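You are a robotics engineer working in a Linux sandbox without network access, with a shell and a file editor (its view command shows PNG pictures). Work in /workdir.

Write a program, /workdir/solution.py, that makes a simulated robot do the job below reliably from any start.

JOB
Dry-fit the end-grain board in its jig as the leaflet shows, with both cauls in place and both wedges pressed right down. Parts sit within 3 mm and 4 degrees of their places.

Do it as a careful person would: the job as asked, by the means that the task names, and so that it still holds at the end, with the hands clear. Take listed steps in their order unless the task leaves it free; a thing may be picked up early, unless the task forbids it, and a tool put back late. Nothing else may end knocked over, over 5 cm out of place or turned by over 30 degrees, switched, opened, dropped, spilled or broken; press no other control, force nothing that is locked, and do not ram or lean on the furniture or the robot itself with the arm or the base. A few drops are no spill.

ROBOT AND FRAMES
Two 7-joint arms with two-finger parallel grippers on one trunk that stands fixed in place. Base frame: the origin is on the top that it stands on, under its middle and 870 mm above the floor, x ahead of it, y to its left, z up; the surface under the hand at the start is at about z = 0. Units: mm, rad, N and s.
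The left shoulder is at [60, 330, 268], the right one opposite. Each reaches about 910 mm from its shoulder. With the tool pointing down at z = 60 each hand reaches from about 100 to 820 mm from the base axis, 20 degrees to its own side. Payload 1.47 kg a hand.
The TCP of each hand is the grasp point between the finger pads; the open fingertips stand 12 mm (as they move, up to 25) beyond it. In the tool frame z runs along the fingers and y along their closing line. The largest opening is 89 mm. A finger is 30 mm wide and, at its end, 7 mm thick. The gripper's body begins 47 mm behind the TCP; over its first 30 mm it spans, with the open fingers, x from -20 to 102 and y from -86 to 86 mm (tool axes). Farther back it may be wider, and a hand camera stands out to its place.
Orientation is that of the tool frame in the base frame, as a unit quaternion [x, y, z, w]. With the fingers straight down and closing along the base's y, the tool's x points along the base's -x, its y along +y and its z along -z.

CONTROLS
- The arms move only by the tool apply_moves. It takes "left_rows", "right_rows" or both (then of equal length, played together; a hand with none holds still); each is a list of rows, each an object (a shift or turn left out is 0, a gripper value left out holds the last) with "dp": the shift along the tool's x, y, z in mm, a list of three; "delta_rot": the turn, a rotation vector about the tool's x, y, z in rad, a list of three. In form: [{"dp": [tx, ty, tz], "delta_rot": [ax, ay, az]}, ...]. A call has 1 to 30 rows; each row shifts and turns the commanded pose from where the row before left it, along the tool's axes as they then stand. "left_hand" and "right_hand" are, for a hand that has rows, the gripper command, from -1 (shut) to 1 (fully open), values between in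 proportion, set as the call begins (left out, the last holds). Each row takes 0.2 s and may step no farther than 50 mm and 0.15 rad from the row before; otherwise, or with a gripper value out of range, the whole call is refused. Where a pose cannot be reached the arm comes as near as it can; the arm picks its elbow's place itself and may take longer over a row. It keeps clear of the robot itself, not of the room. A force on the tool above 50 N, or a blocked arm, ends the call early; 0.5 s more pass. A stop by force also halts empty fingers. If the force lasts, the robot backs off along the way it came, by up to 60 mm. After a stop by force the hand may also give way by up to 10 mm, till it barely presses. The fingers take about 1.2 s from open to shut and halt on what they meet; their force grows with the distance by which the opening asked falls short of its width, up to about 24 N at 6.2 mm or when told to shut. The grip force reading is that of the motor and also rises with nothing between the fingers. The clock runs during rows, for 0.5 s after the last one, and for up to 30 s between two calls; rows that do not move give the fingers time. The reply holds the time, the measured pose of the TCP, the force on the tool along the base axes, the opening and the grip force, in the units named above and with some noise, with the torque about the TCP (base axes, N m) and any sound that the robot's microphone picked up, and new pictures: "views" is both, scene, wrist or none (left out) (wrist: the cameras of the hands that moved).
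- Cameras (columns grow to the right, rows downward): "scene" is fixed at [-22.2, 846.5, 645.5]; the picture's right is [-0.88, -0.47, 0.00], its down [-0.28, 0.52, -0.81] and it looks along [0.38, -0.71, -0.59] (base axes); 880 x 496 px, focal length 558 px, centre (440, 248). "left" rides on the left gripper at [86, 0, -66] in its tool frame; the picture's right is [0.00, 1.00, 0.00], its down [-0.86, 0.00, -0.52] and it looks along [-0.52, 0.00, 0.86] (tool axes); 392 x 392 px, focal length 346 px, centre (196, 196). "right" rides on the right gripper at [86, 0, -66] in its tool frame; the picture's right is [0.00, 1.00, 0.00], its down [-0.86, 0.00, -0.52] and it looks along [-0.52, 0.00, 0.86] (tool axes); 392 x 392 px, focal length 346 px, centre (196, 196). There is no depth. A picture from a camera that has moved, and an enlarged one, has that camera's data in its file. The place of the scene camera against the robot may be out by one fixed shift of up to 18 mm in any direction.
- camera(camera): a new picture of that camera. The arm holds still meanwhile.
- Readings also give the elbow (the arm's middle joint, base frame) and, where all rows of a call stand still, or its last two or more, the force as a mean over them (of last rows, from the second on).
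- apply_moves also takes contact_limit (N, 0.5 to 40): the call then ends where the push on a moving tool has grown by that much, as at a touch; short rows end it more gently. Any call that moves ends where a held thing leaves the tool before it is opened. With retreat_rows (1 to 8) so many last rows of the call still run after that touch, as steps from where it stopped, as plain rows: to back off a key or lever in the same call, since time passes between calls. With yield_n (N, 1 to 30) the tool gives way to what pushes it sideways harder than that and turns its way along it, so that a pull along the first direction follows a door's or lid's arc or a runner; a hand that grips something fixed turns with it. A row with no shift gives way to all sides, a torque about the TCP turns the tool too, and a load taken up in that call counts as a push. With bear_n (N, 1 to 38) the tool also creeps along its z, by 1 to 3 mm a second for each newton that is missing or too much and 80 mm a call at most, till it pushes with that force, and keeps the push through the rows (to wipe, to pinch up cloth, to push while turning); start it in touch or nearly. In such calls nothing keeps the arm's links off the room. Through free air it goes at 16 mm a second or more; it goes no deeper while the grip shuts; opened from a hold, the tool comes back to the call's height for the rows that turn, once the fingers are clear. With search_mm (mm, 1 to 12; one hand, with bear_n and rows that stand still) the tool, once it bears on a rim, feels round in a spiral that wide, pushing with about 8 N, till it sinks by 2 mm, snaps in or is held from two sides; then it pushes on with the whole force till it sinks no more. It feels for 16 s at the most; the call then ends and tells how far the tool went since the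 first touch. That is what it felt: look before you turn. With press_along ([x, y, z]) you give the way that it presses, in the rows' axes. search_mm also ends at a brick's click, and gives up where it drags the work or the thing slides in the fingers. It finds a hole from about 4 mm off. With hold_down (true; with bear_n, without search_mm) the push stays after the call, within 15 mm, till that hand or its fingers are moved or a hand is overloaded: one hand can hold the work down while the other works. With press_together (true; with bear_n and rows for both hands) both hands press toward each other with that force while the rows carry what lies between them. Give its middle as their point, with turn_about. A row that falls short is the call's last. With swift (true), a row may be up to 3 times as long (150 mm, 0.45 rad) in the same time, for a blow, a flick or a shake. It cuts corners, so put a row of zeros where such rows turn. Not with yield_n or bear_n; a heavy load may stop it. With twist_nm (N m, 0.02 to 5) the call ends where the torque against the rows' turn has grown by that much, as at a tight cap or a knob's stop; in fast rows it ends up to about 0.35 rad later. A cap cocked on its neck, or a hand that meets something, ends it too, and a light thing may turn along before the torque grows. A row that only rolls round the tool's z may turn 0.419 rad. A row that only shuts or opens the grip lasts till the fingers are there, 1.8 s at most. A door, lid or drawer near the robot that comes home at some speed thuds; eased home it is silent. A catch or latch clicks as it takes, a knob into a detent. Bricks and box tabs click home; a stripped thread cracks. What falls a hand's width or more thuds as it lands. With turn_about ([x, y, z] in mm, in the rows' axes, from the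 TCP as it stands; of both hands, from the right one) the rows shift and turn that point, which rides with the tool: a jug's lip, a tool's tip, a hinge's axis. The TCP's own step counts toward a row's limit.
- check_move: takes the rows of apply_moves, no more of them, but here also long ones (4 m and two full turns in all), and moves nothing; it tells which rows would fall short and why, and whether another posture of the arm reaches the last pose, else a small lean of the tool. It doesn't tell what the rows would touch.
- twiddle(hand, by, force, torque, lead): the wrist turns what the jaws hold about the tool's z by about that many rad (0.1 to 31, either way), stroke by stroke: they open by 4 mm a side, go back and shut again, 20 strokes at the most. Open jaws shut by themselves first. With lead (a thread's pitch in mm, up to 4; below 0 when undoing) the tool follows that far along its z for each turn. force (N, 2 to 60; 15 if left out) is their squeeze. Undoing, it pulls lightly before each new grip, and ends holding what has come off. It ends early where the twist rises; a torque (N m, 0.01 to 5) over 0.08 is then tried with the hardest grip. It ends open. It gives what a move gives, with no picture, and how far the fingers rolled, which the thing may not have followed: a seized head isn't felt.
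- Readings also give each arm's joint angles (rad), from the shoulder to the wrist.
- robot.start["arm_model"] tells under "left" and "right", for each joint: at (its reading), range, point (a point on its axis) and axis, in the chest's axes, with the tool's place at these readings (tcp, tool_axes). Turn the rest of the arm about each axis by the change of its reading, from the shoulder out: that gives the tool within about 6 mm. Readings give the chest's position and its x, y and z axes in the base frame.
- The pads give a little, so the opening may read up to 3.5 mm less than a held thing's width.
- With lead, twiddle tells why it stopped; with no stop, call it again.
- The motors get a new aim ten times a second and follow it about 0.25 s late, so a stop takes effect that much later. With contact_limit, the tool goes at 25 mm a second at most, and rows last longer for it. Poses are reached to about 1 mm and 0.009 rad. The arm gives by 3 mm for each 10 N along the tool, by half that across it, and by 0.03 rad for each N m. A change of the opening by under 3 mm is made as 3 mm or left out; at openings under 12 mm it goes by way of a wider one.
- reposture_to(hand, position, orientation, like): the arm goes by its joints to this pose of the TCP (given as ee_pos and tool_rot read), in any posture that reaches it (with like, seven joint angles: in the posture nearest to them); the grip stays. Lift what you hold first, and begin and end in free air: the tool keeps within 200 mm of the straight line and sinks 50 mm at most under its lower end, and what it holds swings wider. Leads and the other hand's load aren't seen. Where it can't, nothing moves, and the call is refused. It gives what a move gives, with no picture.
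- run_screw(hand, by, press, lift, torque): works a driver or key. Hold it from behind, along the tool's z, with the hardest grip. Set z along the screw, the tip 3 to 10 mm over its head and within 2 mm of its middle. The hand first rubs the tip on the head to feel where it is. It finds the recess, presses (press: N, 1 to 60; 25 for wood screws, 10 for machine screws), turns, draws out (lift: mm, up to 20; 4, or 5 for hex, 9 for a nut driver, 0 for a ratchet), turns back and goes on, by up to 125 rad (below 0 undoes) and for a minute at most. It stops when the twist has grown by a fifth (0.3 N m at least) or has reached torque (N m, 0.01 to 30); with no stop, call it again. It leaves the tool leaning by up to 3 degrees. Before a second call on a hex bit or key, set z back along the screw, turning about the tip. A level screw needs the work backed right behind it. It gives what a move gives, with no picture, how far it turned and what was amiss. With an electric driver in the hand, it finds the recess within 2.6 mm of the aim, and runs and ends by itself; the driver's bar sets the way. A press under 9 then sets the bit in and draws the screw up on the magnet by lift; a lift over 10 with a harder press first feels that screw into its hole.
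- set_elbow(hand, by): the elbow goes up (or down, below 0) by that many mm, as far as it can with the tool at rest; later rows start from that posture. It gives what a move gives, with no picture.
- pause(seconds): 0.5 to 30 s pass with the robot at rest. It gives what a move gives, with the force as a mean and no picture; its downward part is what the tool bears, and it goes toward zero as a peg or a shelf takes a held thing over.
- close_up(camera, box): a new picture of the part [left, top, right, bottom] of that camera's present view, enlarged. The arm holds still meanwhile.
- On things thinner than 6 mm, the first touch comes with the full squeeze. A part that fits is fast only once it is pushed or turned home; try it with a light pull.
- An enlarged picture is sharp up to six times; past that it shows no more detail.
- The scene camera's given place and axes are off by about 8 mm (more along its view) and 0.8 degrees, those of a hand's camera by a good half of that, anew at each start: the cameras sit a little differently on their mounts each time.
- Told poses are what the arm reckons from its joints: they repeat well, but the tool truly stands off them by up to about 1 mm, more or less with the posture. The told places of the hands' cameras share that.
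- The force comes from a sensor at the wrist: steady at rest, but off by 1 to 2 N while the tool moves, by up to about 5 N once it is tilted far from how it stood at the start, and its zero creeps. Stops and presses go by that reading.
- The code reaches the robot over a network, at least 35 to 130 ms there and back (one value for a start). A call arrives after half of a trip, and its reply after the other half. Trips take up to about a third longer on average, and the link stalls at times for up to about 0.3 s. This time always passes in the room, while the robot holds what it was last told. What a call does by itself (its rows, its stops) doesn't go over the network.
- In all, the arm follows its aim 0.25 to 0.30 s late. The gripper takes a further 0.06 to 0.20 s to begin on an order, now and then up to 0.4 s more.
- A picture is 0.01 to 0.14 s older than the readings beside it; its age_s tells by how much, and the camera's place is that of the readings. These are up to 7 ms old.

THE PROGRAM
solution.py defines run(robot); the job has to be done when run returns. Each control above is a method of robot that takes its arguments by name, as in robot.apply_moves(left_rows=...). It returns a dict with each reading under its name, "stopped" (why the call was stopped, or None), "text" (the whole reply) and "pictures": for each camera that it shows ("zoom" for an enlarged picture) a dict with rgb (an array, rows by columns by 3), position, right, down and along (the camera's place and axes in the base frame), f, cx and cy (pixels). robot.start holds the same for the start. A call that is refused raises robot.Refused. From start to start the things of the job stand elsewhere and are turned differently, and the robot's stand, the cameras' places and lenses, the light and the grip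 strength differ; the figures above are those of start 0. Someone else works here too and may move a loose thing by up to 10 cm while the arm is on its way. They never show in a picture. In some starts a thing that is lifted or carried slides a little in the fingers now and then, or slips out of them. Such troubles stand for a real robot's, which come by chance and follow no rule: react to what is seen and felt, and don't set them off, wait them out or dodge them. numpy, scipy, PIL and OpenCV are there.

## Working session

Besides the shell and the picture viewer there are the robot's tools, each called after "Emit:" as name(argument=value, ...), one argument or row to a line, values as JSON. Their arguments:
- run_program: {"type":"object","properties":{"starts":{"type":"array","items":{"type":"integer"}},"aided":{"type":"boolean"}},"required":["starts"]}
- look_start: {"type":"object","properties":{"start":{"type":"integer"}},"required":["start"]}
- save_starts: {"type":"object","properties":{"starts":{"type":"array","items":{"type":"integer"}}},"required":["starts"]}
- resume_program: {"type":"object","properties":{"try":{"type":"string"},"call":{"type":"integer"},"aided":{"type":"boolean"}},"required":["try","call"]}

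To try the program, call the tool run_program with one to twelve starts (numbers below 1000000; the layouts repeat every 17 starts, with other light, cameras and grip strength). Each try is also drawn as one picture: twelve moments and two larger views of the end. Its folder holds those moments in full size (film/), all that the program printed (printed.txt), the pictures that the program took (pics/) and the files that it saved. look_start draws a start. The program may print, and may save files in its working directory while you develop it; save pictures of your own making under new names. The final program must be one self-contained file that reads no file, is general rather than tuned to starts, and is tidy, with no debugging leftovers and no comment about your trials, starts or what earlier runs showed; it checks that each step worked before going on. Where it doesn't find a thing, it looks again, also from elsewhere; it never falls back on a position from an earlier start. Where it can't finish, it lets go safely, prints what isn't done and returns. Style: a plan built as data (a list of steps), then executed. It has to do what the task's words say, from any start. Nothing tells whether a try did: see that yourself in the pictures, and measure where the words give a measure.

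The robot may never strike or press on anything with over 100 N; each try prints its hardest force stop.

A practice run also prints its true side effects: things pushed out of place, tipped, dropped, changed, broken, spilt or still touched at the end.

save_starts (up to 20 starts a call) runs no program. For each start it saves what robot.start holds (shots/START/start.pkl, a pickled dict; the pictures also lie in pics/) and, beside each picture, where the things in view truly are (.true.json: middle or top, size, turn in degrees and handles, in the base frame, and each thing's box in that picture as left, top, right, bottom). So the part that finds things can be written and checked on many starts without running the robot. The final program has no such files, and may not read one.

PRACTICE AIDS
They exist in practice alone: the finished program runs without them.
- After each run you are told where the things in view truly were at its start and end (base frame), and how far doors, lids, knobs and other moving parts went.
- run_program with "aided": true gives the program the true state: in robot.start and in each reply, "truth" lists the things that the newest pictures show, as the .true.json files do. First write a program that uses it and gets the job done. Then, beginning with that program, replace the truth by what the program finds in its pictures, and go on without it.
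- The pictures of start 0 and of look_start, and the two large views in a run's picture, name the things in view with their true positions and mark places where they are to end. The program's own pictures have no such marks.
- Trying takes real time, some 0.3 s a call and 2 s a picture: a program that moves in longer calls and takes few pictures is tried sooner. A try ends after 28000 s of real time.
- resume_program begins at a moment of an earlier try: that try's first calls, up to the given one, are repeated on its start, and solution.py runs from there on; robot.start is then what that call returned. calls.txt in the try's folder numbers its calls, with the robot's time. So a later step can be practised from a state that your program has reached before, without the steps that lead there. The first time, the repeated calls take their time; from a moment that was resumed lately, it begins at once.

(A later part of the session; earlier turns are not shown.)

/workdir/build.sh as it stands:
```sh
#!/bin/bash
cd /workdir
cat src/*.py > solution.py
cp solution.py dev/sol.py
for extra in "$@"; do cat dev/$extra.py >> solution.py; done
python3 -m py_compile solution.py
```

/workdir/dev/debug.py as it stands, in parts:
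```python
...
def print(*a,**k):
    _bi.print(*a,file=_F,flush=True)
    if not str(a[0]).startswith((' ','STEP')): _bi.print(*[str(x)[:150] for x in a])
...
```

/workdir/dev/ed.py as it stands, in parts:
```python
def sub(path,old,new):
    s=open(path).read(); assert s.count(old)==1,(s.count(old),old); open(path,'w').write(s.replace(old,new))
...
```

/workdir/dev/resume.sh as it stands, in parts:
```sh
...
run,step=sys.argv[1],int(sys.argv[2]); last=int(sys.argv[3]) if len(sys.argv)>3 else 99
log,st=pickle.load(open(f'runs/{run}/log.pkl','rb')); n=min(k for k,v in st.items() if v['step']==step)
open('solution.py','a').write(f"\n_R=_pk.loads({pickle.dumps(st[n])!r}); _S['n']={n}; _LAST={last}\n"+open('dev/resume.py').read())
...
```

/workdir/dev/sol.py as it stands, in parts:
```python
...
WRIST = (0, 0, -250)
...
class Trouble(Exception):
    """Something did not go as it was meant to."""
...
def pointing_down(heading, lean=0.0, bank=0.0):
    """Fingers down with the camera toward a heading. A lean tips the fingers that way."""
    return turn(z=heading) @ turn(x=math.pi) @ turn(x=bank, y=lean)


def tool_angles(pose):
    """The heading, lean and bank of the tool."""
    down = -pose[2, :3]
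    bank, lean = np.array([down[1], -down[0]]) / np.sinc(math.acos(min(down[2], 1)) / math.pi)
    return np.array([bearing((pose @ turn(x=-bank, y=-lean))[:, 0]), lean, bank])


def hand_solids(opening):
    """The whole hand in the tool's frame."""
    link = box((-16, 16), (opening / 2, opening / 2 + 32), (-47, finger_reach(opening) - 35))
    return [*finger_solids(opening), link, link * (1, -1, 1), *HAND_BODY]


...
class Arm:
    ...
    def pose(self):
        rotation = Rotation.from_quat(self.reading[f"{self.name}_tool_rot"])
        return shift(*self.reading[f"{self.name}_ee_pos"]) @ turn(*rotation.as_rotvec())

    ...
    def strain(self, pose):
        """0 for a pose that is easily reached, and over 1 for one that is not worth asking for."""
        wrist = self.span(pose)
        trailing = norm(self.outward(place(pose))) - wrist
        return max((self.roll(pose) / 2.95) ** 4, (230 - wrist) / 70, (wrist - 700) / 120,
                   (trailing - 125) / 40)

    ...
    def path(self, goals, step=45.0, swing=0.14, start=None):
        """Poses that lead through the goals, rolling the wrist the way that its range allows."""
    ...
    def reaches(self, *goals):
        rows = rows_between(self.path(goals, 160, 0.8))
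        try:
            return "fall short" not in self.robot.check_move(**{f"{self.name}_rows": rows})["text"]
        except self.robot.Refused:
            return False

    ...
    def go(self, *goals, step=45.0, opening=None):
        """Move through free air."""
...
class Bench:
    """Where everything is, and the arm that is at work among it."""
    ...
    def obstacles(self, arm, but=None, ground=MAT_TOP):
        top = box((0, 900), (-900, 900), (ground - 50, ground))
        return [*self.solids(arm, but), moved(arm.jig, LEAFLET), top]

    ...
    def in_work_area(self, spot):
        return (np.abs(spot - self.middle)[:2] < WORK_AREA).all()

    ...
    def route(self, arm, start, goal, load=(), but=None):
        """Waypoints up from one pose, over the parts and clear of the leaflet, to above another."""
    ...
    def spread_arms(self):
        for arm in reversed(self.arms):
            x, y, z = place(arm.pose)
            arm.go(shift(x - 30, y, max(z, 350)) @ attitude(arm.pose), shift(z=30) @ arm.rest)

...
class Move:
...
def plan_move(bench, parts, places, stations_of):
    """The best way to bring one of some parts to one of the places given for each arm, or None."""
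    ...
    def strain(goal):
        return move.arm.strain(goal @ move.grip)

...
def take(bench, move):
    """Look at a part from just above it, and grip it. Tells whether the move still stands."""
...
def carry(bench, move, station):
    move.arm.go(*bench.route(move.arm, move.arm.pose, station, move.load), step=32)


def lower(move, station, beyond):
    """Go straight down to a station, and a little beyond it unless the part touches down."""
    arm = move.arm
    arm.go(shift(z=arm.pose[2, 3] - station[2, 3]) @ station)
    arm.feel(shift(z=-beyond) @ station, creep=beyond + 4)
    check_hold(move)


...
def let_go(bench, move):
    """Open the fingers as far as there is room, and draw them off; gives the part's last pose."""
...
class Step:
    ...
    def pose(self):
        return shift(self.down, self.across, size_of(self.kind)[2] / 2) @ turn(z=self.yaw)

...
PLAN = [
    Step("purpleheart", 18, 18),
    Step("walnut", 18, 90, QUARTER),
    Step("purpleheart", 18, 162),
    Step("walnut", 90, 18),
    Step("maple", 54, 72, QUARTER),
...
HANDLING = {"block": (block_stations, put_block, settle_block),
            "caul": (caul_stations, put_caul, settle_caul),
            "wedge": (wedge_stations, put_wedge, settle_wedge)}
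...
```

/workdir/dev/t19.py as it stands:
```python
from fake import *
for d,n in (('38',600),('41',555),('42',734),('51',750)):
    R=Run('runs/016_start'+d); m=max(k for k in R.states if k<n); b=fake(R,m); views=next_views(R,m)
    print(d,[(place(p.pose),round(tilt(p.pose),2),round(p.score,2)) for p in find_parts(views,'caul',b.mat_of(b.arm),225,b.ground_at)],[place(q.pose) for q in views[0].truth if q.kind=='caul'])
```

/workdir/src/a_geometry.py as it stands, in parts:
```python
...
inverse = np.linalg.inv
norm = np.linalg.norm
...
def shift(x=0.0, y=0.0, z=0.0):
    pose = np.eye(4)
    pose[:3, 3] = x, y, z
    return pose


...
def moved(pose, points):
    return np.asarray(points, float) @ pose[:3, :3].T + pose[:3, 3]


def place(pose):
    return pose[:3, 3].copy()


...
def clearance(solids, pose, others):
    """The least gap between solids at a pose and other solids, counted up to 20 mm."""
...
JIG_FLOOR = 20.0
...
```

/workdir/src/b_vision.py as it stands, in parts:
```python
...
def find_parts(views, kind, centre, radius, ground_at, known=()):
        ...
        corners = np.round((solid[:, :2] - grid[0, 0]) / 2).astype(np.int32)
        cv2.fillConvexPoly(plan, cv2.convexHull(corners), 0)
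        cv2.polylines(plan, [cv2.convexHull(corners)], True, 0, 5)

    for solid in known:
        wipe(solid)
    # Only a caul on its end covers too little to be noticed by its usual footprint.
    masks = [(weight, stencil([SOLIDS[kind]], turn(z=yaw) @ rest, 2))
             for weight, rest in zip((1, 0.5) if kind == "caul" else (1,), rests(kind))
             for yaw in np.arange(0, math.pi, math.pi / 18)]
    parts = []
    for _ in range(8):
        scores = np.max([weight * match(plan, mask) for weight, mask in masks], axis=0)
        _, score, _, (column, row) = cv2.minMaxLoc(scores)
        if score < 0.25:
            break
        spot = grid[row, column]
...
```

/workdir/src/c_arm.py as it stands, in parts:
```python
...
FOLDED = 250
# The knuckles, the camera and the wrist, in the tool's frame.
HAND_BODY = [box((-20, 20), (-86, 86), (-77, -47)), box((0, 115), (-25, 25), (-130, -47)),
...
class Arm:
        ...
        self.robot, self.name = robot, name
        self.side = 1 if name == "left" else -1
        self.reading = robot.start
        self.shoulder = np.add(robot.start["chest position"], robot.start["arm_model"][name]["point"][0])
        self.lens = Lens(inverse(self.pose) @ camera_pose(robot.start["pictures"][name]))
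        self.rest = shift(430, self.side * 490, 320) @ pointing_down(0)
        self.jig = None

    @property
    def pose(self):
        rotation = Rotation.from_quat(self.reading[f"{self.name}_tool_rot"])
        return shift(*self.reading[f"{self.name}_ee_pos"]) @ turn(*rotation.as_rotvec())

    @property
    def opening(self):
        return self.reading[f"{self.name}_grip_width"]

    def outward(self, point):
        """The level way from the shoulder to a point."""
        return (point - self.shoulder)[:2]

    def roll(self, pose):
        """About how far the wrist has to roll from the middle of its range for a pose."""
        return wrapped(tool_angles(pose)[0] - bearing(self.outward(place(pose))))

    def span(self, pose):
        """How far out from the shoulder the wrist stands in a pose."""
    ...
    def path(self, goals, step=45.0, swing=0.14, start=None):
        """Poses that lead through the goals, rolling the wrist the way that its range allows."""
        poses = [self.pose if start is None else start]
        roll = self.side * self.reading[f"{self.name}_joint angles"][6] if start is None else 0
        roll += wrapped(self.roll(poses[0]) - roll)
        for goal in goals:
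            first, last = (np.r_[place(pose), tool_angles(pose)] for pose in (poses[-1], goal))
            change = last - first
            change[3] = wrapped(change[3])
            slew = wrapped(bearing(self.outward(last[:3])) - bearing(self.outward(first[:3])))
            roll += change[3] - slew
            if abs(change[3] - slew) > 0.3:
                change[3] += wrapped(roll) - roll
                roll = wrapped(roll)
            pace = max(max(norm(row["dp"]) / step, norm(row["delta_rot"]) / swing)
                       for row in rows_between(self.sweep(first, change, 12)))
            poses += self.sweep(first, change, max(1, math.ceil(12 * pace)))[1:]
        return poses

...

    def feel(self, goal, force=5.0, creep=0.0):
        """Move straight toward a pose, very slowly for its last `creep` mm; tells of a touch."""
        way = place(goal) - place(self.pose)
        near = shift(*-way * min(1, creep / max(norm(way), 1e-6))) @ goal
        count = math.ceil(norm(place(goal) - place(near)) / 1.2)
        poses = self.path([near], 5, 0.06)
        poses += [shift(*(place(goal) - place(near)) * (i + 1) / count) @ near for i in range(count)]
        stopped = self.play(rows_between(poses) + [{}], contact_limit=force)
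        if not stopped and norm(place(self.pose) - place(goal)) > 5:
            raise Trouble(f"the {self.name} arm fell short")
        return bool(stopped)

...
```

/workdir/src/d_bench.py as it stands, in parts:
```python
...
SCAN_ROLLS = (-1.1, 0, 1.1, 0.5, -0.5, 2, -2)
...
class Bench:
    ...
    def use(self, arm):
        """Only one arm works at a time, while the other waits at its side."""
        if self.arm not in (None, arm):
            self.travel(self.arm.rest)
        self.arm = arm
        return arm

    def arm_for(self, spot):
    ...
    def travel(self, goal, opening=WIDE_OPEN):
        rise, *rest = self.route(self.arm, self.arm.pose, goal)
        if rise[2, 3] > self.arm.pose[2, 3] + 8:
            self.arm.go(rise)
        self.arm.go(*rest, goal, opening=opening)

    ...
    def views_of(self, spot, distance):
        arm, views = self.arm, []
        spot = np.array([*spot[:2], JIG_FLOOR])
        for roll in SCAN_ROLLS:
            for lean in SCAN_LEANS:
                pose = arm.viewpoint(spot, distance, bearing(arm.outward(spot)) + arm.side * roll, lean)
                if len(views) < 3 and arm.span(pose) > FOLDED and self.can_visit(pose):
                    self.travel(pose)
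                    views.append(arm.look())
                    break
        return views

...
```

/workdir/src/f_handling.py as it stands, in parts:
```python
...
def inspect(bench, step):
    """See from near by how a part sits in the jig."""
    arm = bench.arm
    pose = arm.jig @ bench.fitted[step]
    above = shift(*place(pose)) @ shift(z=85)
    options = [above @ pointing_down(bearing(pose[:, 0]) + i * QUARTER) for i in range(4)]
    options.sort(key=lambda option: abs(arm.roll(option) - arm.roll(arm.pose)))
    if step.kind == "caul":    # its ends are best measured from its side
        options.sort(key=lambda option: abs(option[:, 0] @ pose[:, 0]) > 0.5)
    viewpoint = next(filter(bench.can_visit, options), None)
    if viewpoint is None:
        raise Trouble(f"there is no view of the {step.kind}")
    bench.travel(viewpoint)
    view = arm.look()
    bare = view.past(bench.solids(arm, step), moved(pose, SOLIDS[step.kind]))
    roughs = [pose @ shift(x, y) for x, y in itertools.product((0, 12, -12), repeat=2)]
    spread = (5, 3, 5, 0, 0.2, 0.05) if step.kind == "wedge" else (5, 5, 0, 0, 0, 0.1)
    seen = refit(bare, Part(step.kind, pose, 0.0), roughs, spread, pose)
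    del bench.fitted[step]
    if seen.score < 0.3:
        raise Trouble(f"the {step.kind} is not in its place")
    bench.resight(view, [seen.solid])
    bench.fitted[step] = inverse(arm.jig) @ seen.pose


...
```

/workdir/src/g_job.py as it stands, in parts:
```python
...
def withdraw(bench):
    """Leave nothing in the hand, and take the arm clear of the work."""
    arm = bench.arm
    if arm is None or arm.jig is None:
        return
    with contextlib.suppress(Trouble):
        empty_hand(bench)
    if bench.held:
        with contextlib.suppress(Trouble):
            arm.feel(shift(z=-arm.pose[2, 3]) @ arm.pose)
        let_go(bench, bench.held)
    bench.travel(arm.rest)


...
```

```bash
cd /workdir && sed -i 's/zip((1, 0.5) if kind == "caul"/zip((1, 0.8) if kind == "caul"/' src/b_vision.py && ./build.sh && export OMP_NUM_THREADS=1 OPENBLAS_NUM_THREADS=1 && python3 -c "
import sys; sys.path.insert(0,'dev'); exec(open('dev/t19.py').read())"
cat > dev/exp_rep.py <<'P'

def run(robot):
    np.set_printoptions(suppress=True, linewidth=200, precision=2)
    bench=Bench(robot); bench.spread_arms()
    def rep(arm,pose,like,tag):
        t0=arm.reading['t']
        try:
            r=robot.reposture_to(hand=arm.name,position=place(pose).tolist(),orientation=Rotation.from_matrix(pose[:3,:3]).as_quat().tolist(),like=list(map(float,like)))
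            arm.reading=r
            print(tag,'dt %.1f'%(r['t']-t0),np.array(r[arm.name+'_joint angles']),place(arm.pose),r[arm.name+'_elbow'],r['stopped'])
        except robot.Refused as e: print(tag,'REFUSED',str(e)[:200])
    for arm in bench.arms:
        j=np.array(arm.reading[arm.name+'_joint angles']); print(arm.name,j,arm.reading[arm.name+'_elbow'])
        canon=np.array([-0.4,0,0,1.6,0,1.5,-0.4])
        rep(arm,arm.rest,canon,'canon')
        rep(arm,arm.rest,canon+(2.9,0,-2.9,0,0,0,0),'shoulder flip')
        rep(arm,arm.rest,canon,'canon')
        rep(arm,arm.rest,canon+(0,0,0,0,-2.9,-3,2.9),'wrist flip')
        rep(arm,arm.rest,canon,'canon')
        low=shift(380,arm.side*400,200)@pointing_down(0,0.5)
        arm.go(low); print(np.array(arm.reading[arm.name+'_joint angles']))
        rep(arm,low,canon+(0,0,0,0,-2.9,-2.2,2.9),'low wrist flip')
        try: arm.go(arm.rest)
        except Trouble as e: print(e)
        print(np.array(arm.reading[arm.name+'_joint angles']))
        rep(arm,arm.rest,canon,'canon')
        rep(arm,low,canon,'low canon')
        rep(arm,arm.rest,canon,'canon')
P
./build.sh exp_rep
```

```text
38 [(array([ 326.36, -127.48,   36.5 ]), 0.04, 0.84), (array([ 382.48, -427.55,   90.44]), 1.56, 0.8)] [array([ 383., -429.,   93.]), array([ 326., -130.,   33.])]
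41 [(array([328.26, -80.58,  38.12]), 0.04, 0.87), (array([ 397.35, -222.32,   94.45]), 1.56, 0.76)] [array([327., -81.,  33.]), array([ 398., -223.,   93.])]
42 [(array([ 328.35, -230.14,   36.38]), 0.07, 0.85), (array([ 374.08, -370.97,   92.57]), 1.57, 0.94)] [array([ 327., -230.,   33.]), array([ 373., -371.,   93.])]
51 [(array([327.  , -30.17,  34.4 ]), 0.09, 0.82), (array([ 388.45, -175.12,   93.04]), 1.57, 0.75)] [array([ 389., -175.,   93.]), array([326., -31.,  33.])]
```

Emit:
run_program(
  starts=[2],
  aided=true,
)

```text
start 2: the program ran to its end; ended at 86 s after 24 calls; force stops 0; side effects: none; picture: runs/018_start2/film.png
truly, at the start (base frame, mm): purpleheart end-grain block middle [206.0, 199.0, 23.0], turned -155.0 degrees; walnut end-grain block middle [418.0, 314.0, 23.0], turned -94.0 degrees; purpleheart end-grain block middle [247.0, -221.0, 23.0], turned 61.0 degrees; walnut end-grain block middle [348.0, 318.0, 23.0], turned -94.0 degrees; maple end-grain block middle [273.0, 377.0, 23.0], turned 90.0 degrees; cherry end-grain block middle [273.0, 238.0, 23.0], turned -94.0 degrees; padauk end-grain block middle [211.0, 363.0, 23.0], turned -94.0 degrees; cherry end-grain block middle [230.0, -313.0, 23.0], turned -67.0 degrees; maple end-grain block middle [193.0, 283.0, 23.0], turned -95.0 degrees; walnut end-grain block middle [409.0, 174.0, 23.0], turned -94.0 degrees; purpleheart end-grain block middle [278.0, 128.0, 23.0], turned 44.0 degrees; walnut end-grain block middle [339.0, 179.0, 23.0], turned -94.0 degrees; purpleheart end-grain block middle [214.0, -408.0, 23.0], turned 98.0 degrees; taped caul middle [369.0, -319.0, 22.0], turned -94.0 degrees; clamping wedge middle [291.0, -280.0,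 32.0], turned 177.0 degrees; taped caul middle [423.0, -347.0, 22.0], turned -93.0 degrees
truly, at the end (base frame, mm): purpleheart end-grain block middle [206.0, 199.0, 23.0], turned -155.0 degrees; walnut end-grain block middle [418.0, 314.0, 23.0], turned -94.0 degrees; purpleheart end-grain block middle [247.0, -221.0, 23.0], turned 61.0 degrees; walnut end-grain block middle [348.0, 318.0, 23.0], turned -94.0 degrees; maple end-grain block middle [273.0, 377.0, 23.0], turned 90.0 degrees; cherry end-grain block middle [273.0, 238.0, 23.0], turned -94.0 degrees; cherry end-grain block middle [230.0, -313.0, 23.0], turned -67.0 degrees; maple end-grain block middle [193.0, 283.0, 23.0], turned -95.0 degrees; walnut end-grain block middle [409.0, 174.0, 23.0], turned -94.0 degrees; purpleheart end-grain block middle [278.0, 128.0, 23.0], turned 44.0 degrees; walnut end-grain block middle [339.0, 179.0, 23.0], turned -94.0 degrees; purpleheart end-grain block middle [214.0, -408.0, 23.0], turned 98.0 degrees; taped caul middle [369.0, -319.0, 22.0], turned -94.0 degrees; clamping wedge middle [291.0, -280.0, 32.0], turned 177.0 degrees; taped caul middle [423.0, -347.0, 22.0], turned -93.0 degrees; clamping wedge middle [285.0, -390.0, 32.0], turned 177.0 degrees
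right [-0.07 -0.27 -0.29  1.96 -0.08  1.44 -0.33] [31.1, -343.1, 563.9]
canon dt 1.2 [-0.38 -0.26 -0.02  2.05 -0.01  1.35 -0.4 ] [ 430.1 -489.9  320.1] [37.1, -322.1, 565.1] None
shoulder flip dt 4.0 [ 2.32  0.28 -2.78  2.04  0.1   1.36 -0.49] [ 429.6 -490.2  319.8] [50.9, -293.0, 562.8] None
canon dt 4.1 [-0.37 -0.26 -0.03  2.05 -0.01  1.36 -0.4 ] [ 429.9 -490.3  320. ] [36.8, -323.0, 564.8] None
wrist flip dt 4.6 [-0.12  0.29 -0.39  1.43 -3.03 -1.44  2.63] [ 430.2 -490.1  320. ] [187.0, -365.1, 535.0] None
canon dt 5.9 [-0.34 -0.26 -0.06  2.05 -0.02  1.35 -0.39] [ 429.7 -489.5  319.7] [35.0, -324.0, 564.9] None
[-0.25 -0.84 -0.02  2.98  0.22  0.54 -0.43]
low wrist flip dt 4.2 [-1.   -0.41  0.4   2.53 -2.43 -0.68  2.05] [ 379.9 -399.4  200.4] [38.1, -258.2, 556.1] None
[-2.69 -0.56  1.77  1.48 -2.58 -1.54  2.24]
canon dt 4.6 [-0.4  -0.26 -0.01  2.04 -0.    1.36 -0.41] [ 430.1 -489.3  319.7] [39.0, -321.9, 565.1] None
low canon dt 2.9 [ 0.6  -1.26 -0.92  2.9  -1.11  0.96  0.49] [ 380.2 -400.6  199.5] [-138.9, -516.8, 386.1] None
canon dt 2.2 [-0.38 -0.26 -0.03  2.04 -0.01  1.36 -0.4 ] [ 430.1 -490.6  320.3] [38.1, -323.1, 565.0] None
left [ 0.49 -0.36 -0.74  1.95 -0.24  1.48 -0.18] [17.0, 392.9, 556.0]
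canon dt 44.9 [-0.38 -0.26 -0.02  2.05 -0.01  1.35 -0.4 ] [430.2 489.8 320.1] [36.9, 321.8, 565.3] None
shoulder flip dt 4.0 [ 2.32  0.28 -2.78  2.05  0.1   1.36 -0.5 ] [430.  489.5 319.8] [50.1, 293.0, 563.1] None
canon dt 4.0 [-0.38 -0.26 -0.02  2.04 -0.01  1.35 -0.4 ] [430.5 490.2 320.4] [37.0, 322.1, 564.9] None
wrist flip dt 4.8 [-0.16  0.28 -0.34  1.44 -3.04 -1.44  2.65] [429.6 490.4 319.9] [185.0, 367.9, 535.0] None
canon dt 4.9 [-0.38 -0.26 -0.03  2.05 -0.01  1.35 -0.41] [429.8 490.1 320. ] [35.8, 322.0, 565.0] None
[-0.24 -0.85 -0.02  2.98  0.21  0.53 -0.41]
low wrist flip dt 4.4 [-0.99 -0.41  0.39  2.54 -2.42 -0.67  2.04] [379.6 399.9 199.2] [37.0, 259.1, 556.1] None
[-2.71 -0.58  1.77  1.47 -2.58 -1.55  2.23]
canon dt 5.3 [-0.39 -0.26 -0.02  2.05 -0.    1.35 -0.41] [430.3 490.  319.6] [37.0, 321.9, 565.2] None
low canon dt 2.0 [ 0.6  -1.27 -0.92  2.9  -1.11  0.97  0.49] [379.7 399.1 200. ] [-138.9, 517.8, 386.1] None
canon dt 2.2 [-0.39 -0.26 -0.02  2.04 -0.01  1.36 -0.41] [430.2 489.9 320.2] [38.0, 322.0, 565.0] None
```

View /workdir/runs/018_start2/film.png

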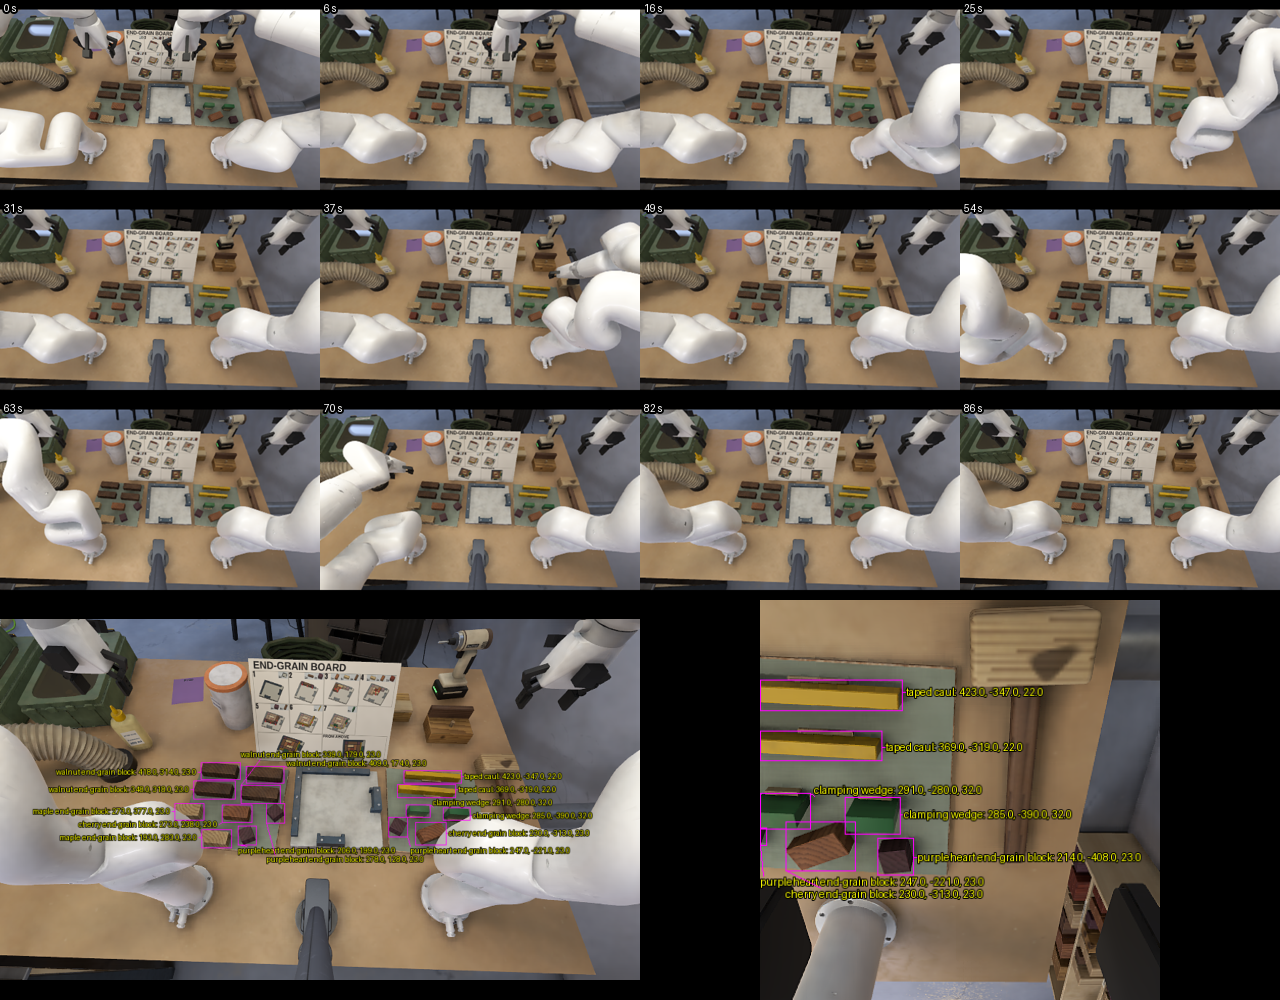

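```bash
cd /workdir && python3 - <<'P'
import sys; sys.path.insert(0,'dev')
from ed import *
sub('src/c_arm.py','''# The knuckles, the camera''','''# The joint angles of an arm at rest, with neither its shoulder nor its wrist flipped over.
PLAIN_POSTURE = [-0.4, 0.0, 0.0, 1.6, 0.0, 1.5, -0.4]
# The knuckles, the camera''')
sub('src/c_arm.py','''    def outward(self, point):''','''    @property
    def joints(self):
        return self.reading[f"{self.name}_joint angles"]

    @property
    def twisted(self):
        """Whether the shoulder or the wrist has flipped over, which leaves the arm little range."""
        _, _, upper_roll, _, fore_roll, wrist_bend, _ = self.joints
        return max(abs(upper_roll), abs(fore_roll)) > 2.1 or wrist_bend < -0.3

    def outward(self, point):''')
sub('src/c_arm.py','''self.side * self.reading[f"{self.name}_joint angles"][6] if''','''self.side * self.joints[6] if''')
sub('src/c_arm.py','''    def feel(self, goal''','''    def untwist(self):
        orientation = Rotation.from_matrix(self.rest[:3, :3]).as_quat()
        with contextlib.suppress(self.robot.Refused):
            self.reading = self.robot.reposture_to(hand=self.name, position=place(self.rest).tolist(),
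                                                   orientation=orientation.tolist(), like=PLAIN_POSTURE)

    def feel(self, goal''')
sub('src/d_bench.py','''        if self.arm not in (None, arm):
            self.travel(self.arm.rest)
        self.arm = arm
        return arm
''','''        if self.arm and (self.arm is not arm or arm.twisted):
            self.park()
        self.arm = arm
        return arm

    def park(self):
        arm = self.arm
        try:
            self.travel(arm.rest)
        except Trouble:
            if norm(place(arm.pose) - place(arm.rest)) > 80:
                raise
        if arm.twisted:
            arm.untwist()
''')
sub('src/d_bench.py','''        arm, views = self.arm, []
        spot = np.array([*spot[:2], JIG_FLOOR])
        for roll in SCAN_ROLLS:
''','''        spot, views = np.array([*spot[:2], JIG_FLOOR]), []
        for roll in SCAN_ROLLS:
            arm = self.use(self.arm)
''')
sub('src/f_handling.py','''    arm = bench.arm
    pose = arm.jig @ bench.fitted[step]
    above''','''    arm = bench.use(bench.arm)
    pose = arm.jig @ bench.fitted[step]
    above''')
sub('src/g_job.py','''    bench.travel(arm.rest)
''','''    bench.park()
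''')
P
sed -i "s/n=min(k for k,v in st.items() if v\['step'\]==step)/n=step if step>20 else min(k for k,v in st.items() if v['step']==step)/" dev/resume.sh; cat dev/resume.py; grep -nE "^STEP|^Looking" runs/017_start60/trace.txt | sed -n '18,50p'
```

```text
_arm_init=Arm.__init__
def _init(s,robot,name):
    robot.start.setdefault('arm_model',{'left':{'point':[[60,330,0]]},'right':{'point':[[60,-330,0]]}})
    if name+'_ee_pos' not in robot.start: robot.start.update({k:v for k,v in robot.pause(seconds=0.5).items() if k!='pictures'})
    robot.start.setdefault('pictures',{}).setdefault(name,dict(position=[0,0,0],right=[1,0,0],down=[0,1,0],along=[0,0,1]))
    _arm_init(s,robot,name)
Arm.__init__=_init
def _survey(b):
    for a,(n,j,L) in zip(b.arms,_R['arms']):
        a.jig=j; a.lens.__dict__.update(L)
        if n==_R['arm']: b.arm=a
    b.loose=[Part(*p) for p in _R['loose']]; b.fitted={PLAN[i]:p for i,p in _R['fitted']}
    b.home={s for s in b.fitted if PLAN.index(s)<_R['step']}
Bench.survey=_survey
_sl=steps_left
def steps_left(b): return [s for s in _sl(b) if PLAN.index(s)<=_LAST]
401:Looking again: the walnut could not be gripped as it lay
411:STEP 9 walnut call 396 t585
436:STEP 10 purpleheart call 420 t624
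451:Looking again: FIXTURE 10
472:STEP 10 purpleheart call 454 t669
497:STEP 11 walnut call 478 t704
499:STEP 11 walnut call 478 t704
515:Looking again: the walnut could not be gripped as it lay
524:STEP 11 walnut call 506 t741
541:Looking again: the walnut could not be gripped as it lay
553:STEP 11 walnut call 533 t776
585:STEP 11 walnut call 554 t810
617:STEP 11 walnut call 576 t848
668:STEP 11 walnut call 615 t899
711:STEP 12 purpleheart call 639 t938
771:STEP 12 purpleheart call 690 t983
814:STEP 13 caul call 714 t1021
840:Looking again: FIXTURE 13
870:STEP 13 caul call 747 t1068
917:STEP 14 caul call 774 t1103
939:Looking again: the caul could not be gripped as it lay
953:STEP 14 caul call 801 t1134
974:Looking again: the caul could not be gripped as it lay
1008:STEP 14 caul call 836 t1182
1029:Looking again: the caul could not be gripped as it lay
1043:STEP 14 caul call 862 t1212
1064:Looking again: the caul could not be gripped as it lay
1098:STEP 14 caul call 897 t1260
1119:Looking again: the caul could not be gripped as it lay
1132:STEP 14 caul call 922 t1290
1153:Looking again: the caul could not be gripped as it lay
1167:STEP 14 caul call 948 t1323
1189:Looking again: the caul could not be gripped as it lay
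```

```bash
cd /workdir && cat > dev/quick.py <<'P'

# ===== practice fixture: only cauls and wedges
_sl=steps_left
def steps_left(b): return [s for s in _sl(b) if PLAN.index(s) in (13,14)]
_fetch=fetch; _tried=set(); _rng=None
def fetch(bench, step, parts):
    global _rng
    _rng=_rng or np.random.default_rng(int(abs(bench.arm.jig[0,3])*1e6)%100000)
    first=step not in _tried; _tried.add(step)
    if not first or PLAN.index(step)!=14: return _fetch(bench,step,parts)
    move=plan_move(bench,parts,{a:[a.jig@step.pose] for a in bench.arms},HANDLING.get(step.kind,HANDLING['block'])[0])
    if not move or not take(bench,move): return
    arm=move.arm; obs=bench.obstacles(arm); hand=hand_solids(move.width+24)
    bank0=_rng.choice([0,0.65,0.65,0.65]); gap=_rng.random()<0.6
    for i in range(400):
        spot=place(move.pick)+_rng.uniform(0.1,1.05)*(place(move.goal)-place(move.pick))+_rng.normal(0,15,3)
        h=_rng.uniform(0,math.tau); b=bank0*_rng.choice([-1,1])*(i<300)
        if gap and i<200: spot=bench.middle+(_rng.normal(0,30),arm.side*145+_rng.normal(0,12),0); h=_rng.choice([0,math.pi])+_rng.normal(0,0.04)
        pose=shift(*spot[:2],140)@pointing_down(h,tool_angles(move.pick)[1],b)
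        if gap: pose=shift(0,spot[1]-(pose@inverse(move.grip))[1,3])@pose
        if arm.strain(pose)>0.4 or clearance(hand+move.load,pose,obs)<10: continue
        while clearance(hand+move.load,shift(z=-2)@pose,obs)>1.5: pose=shift(z=-2)@pose
        if clearance(move.load,shift(z=-12)@pose,obs)>0 or not bench.in_work_area(moved(pose,WRIST)): continue
        if arm.reaches(*bench.route(arm,arm.pose,pose,move.load),pose): break
    else: raise Trouble('fixture: no place')
    carry(bench,move,pose); lower(move,pose,0); let_go(bench,move)
    raise Trouble(f'FIXTURE {PLAN.index(step)} gap {gap and i<200}')
P
./build.sh debug quick
```

```text
(no output)
```

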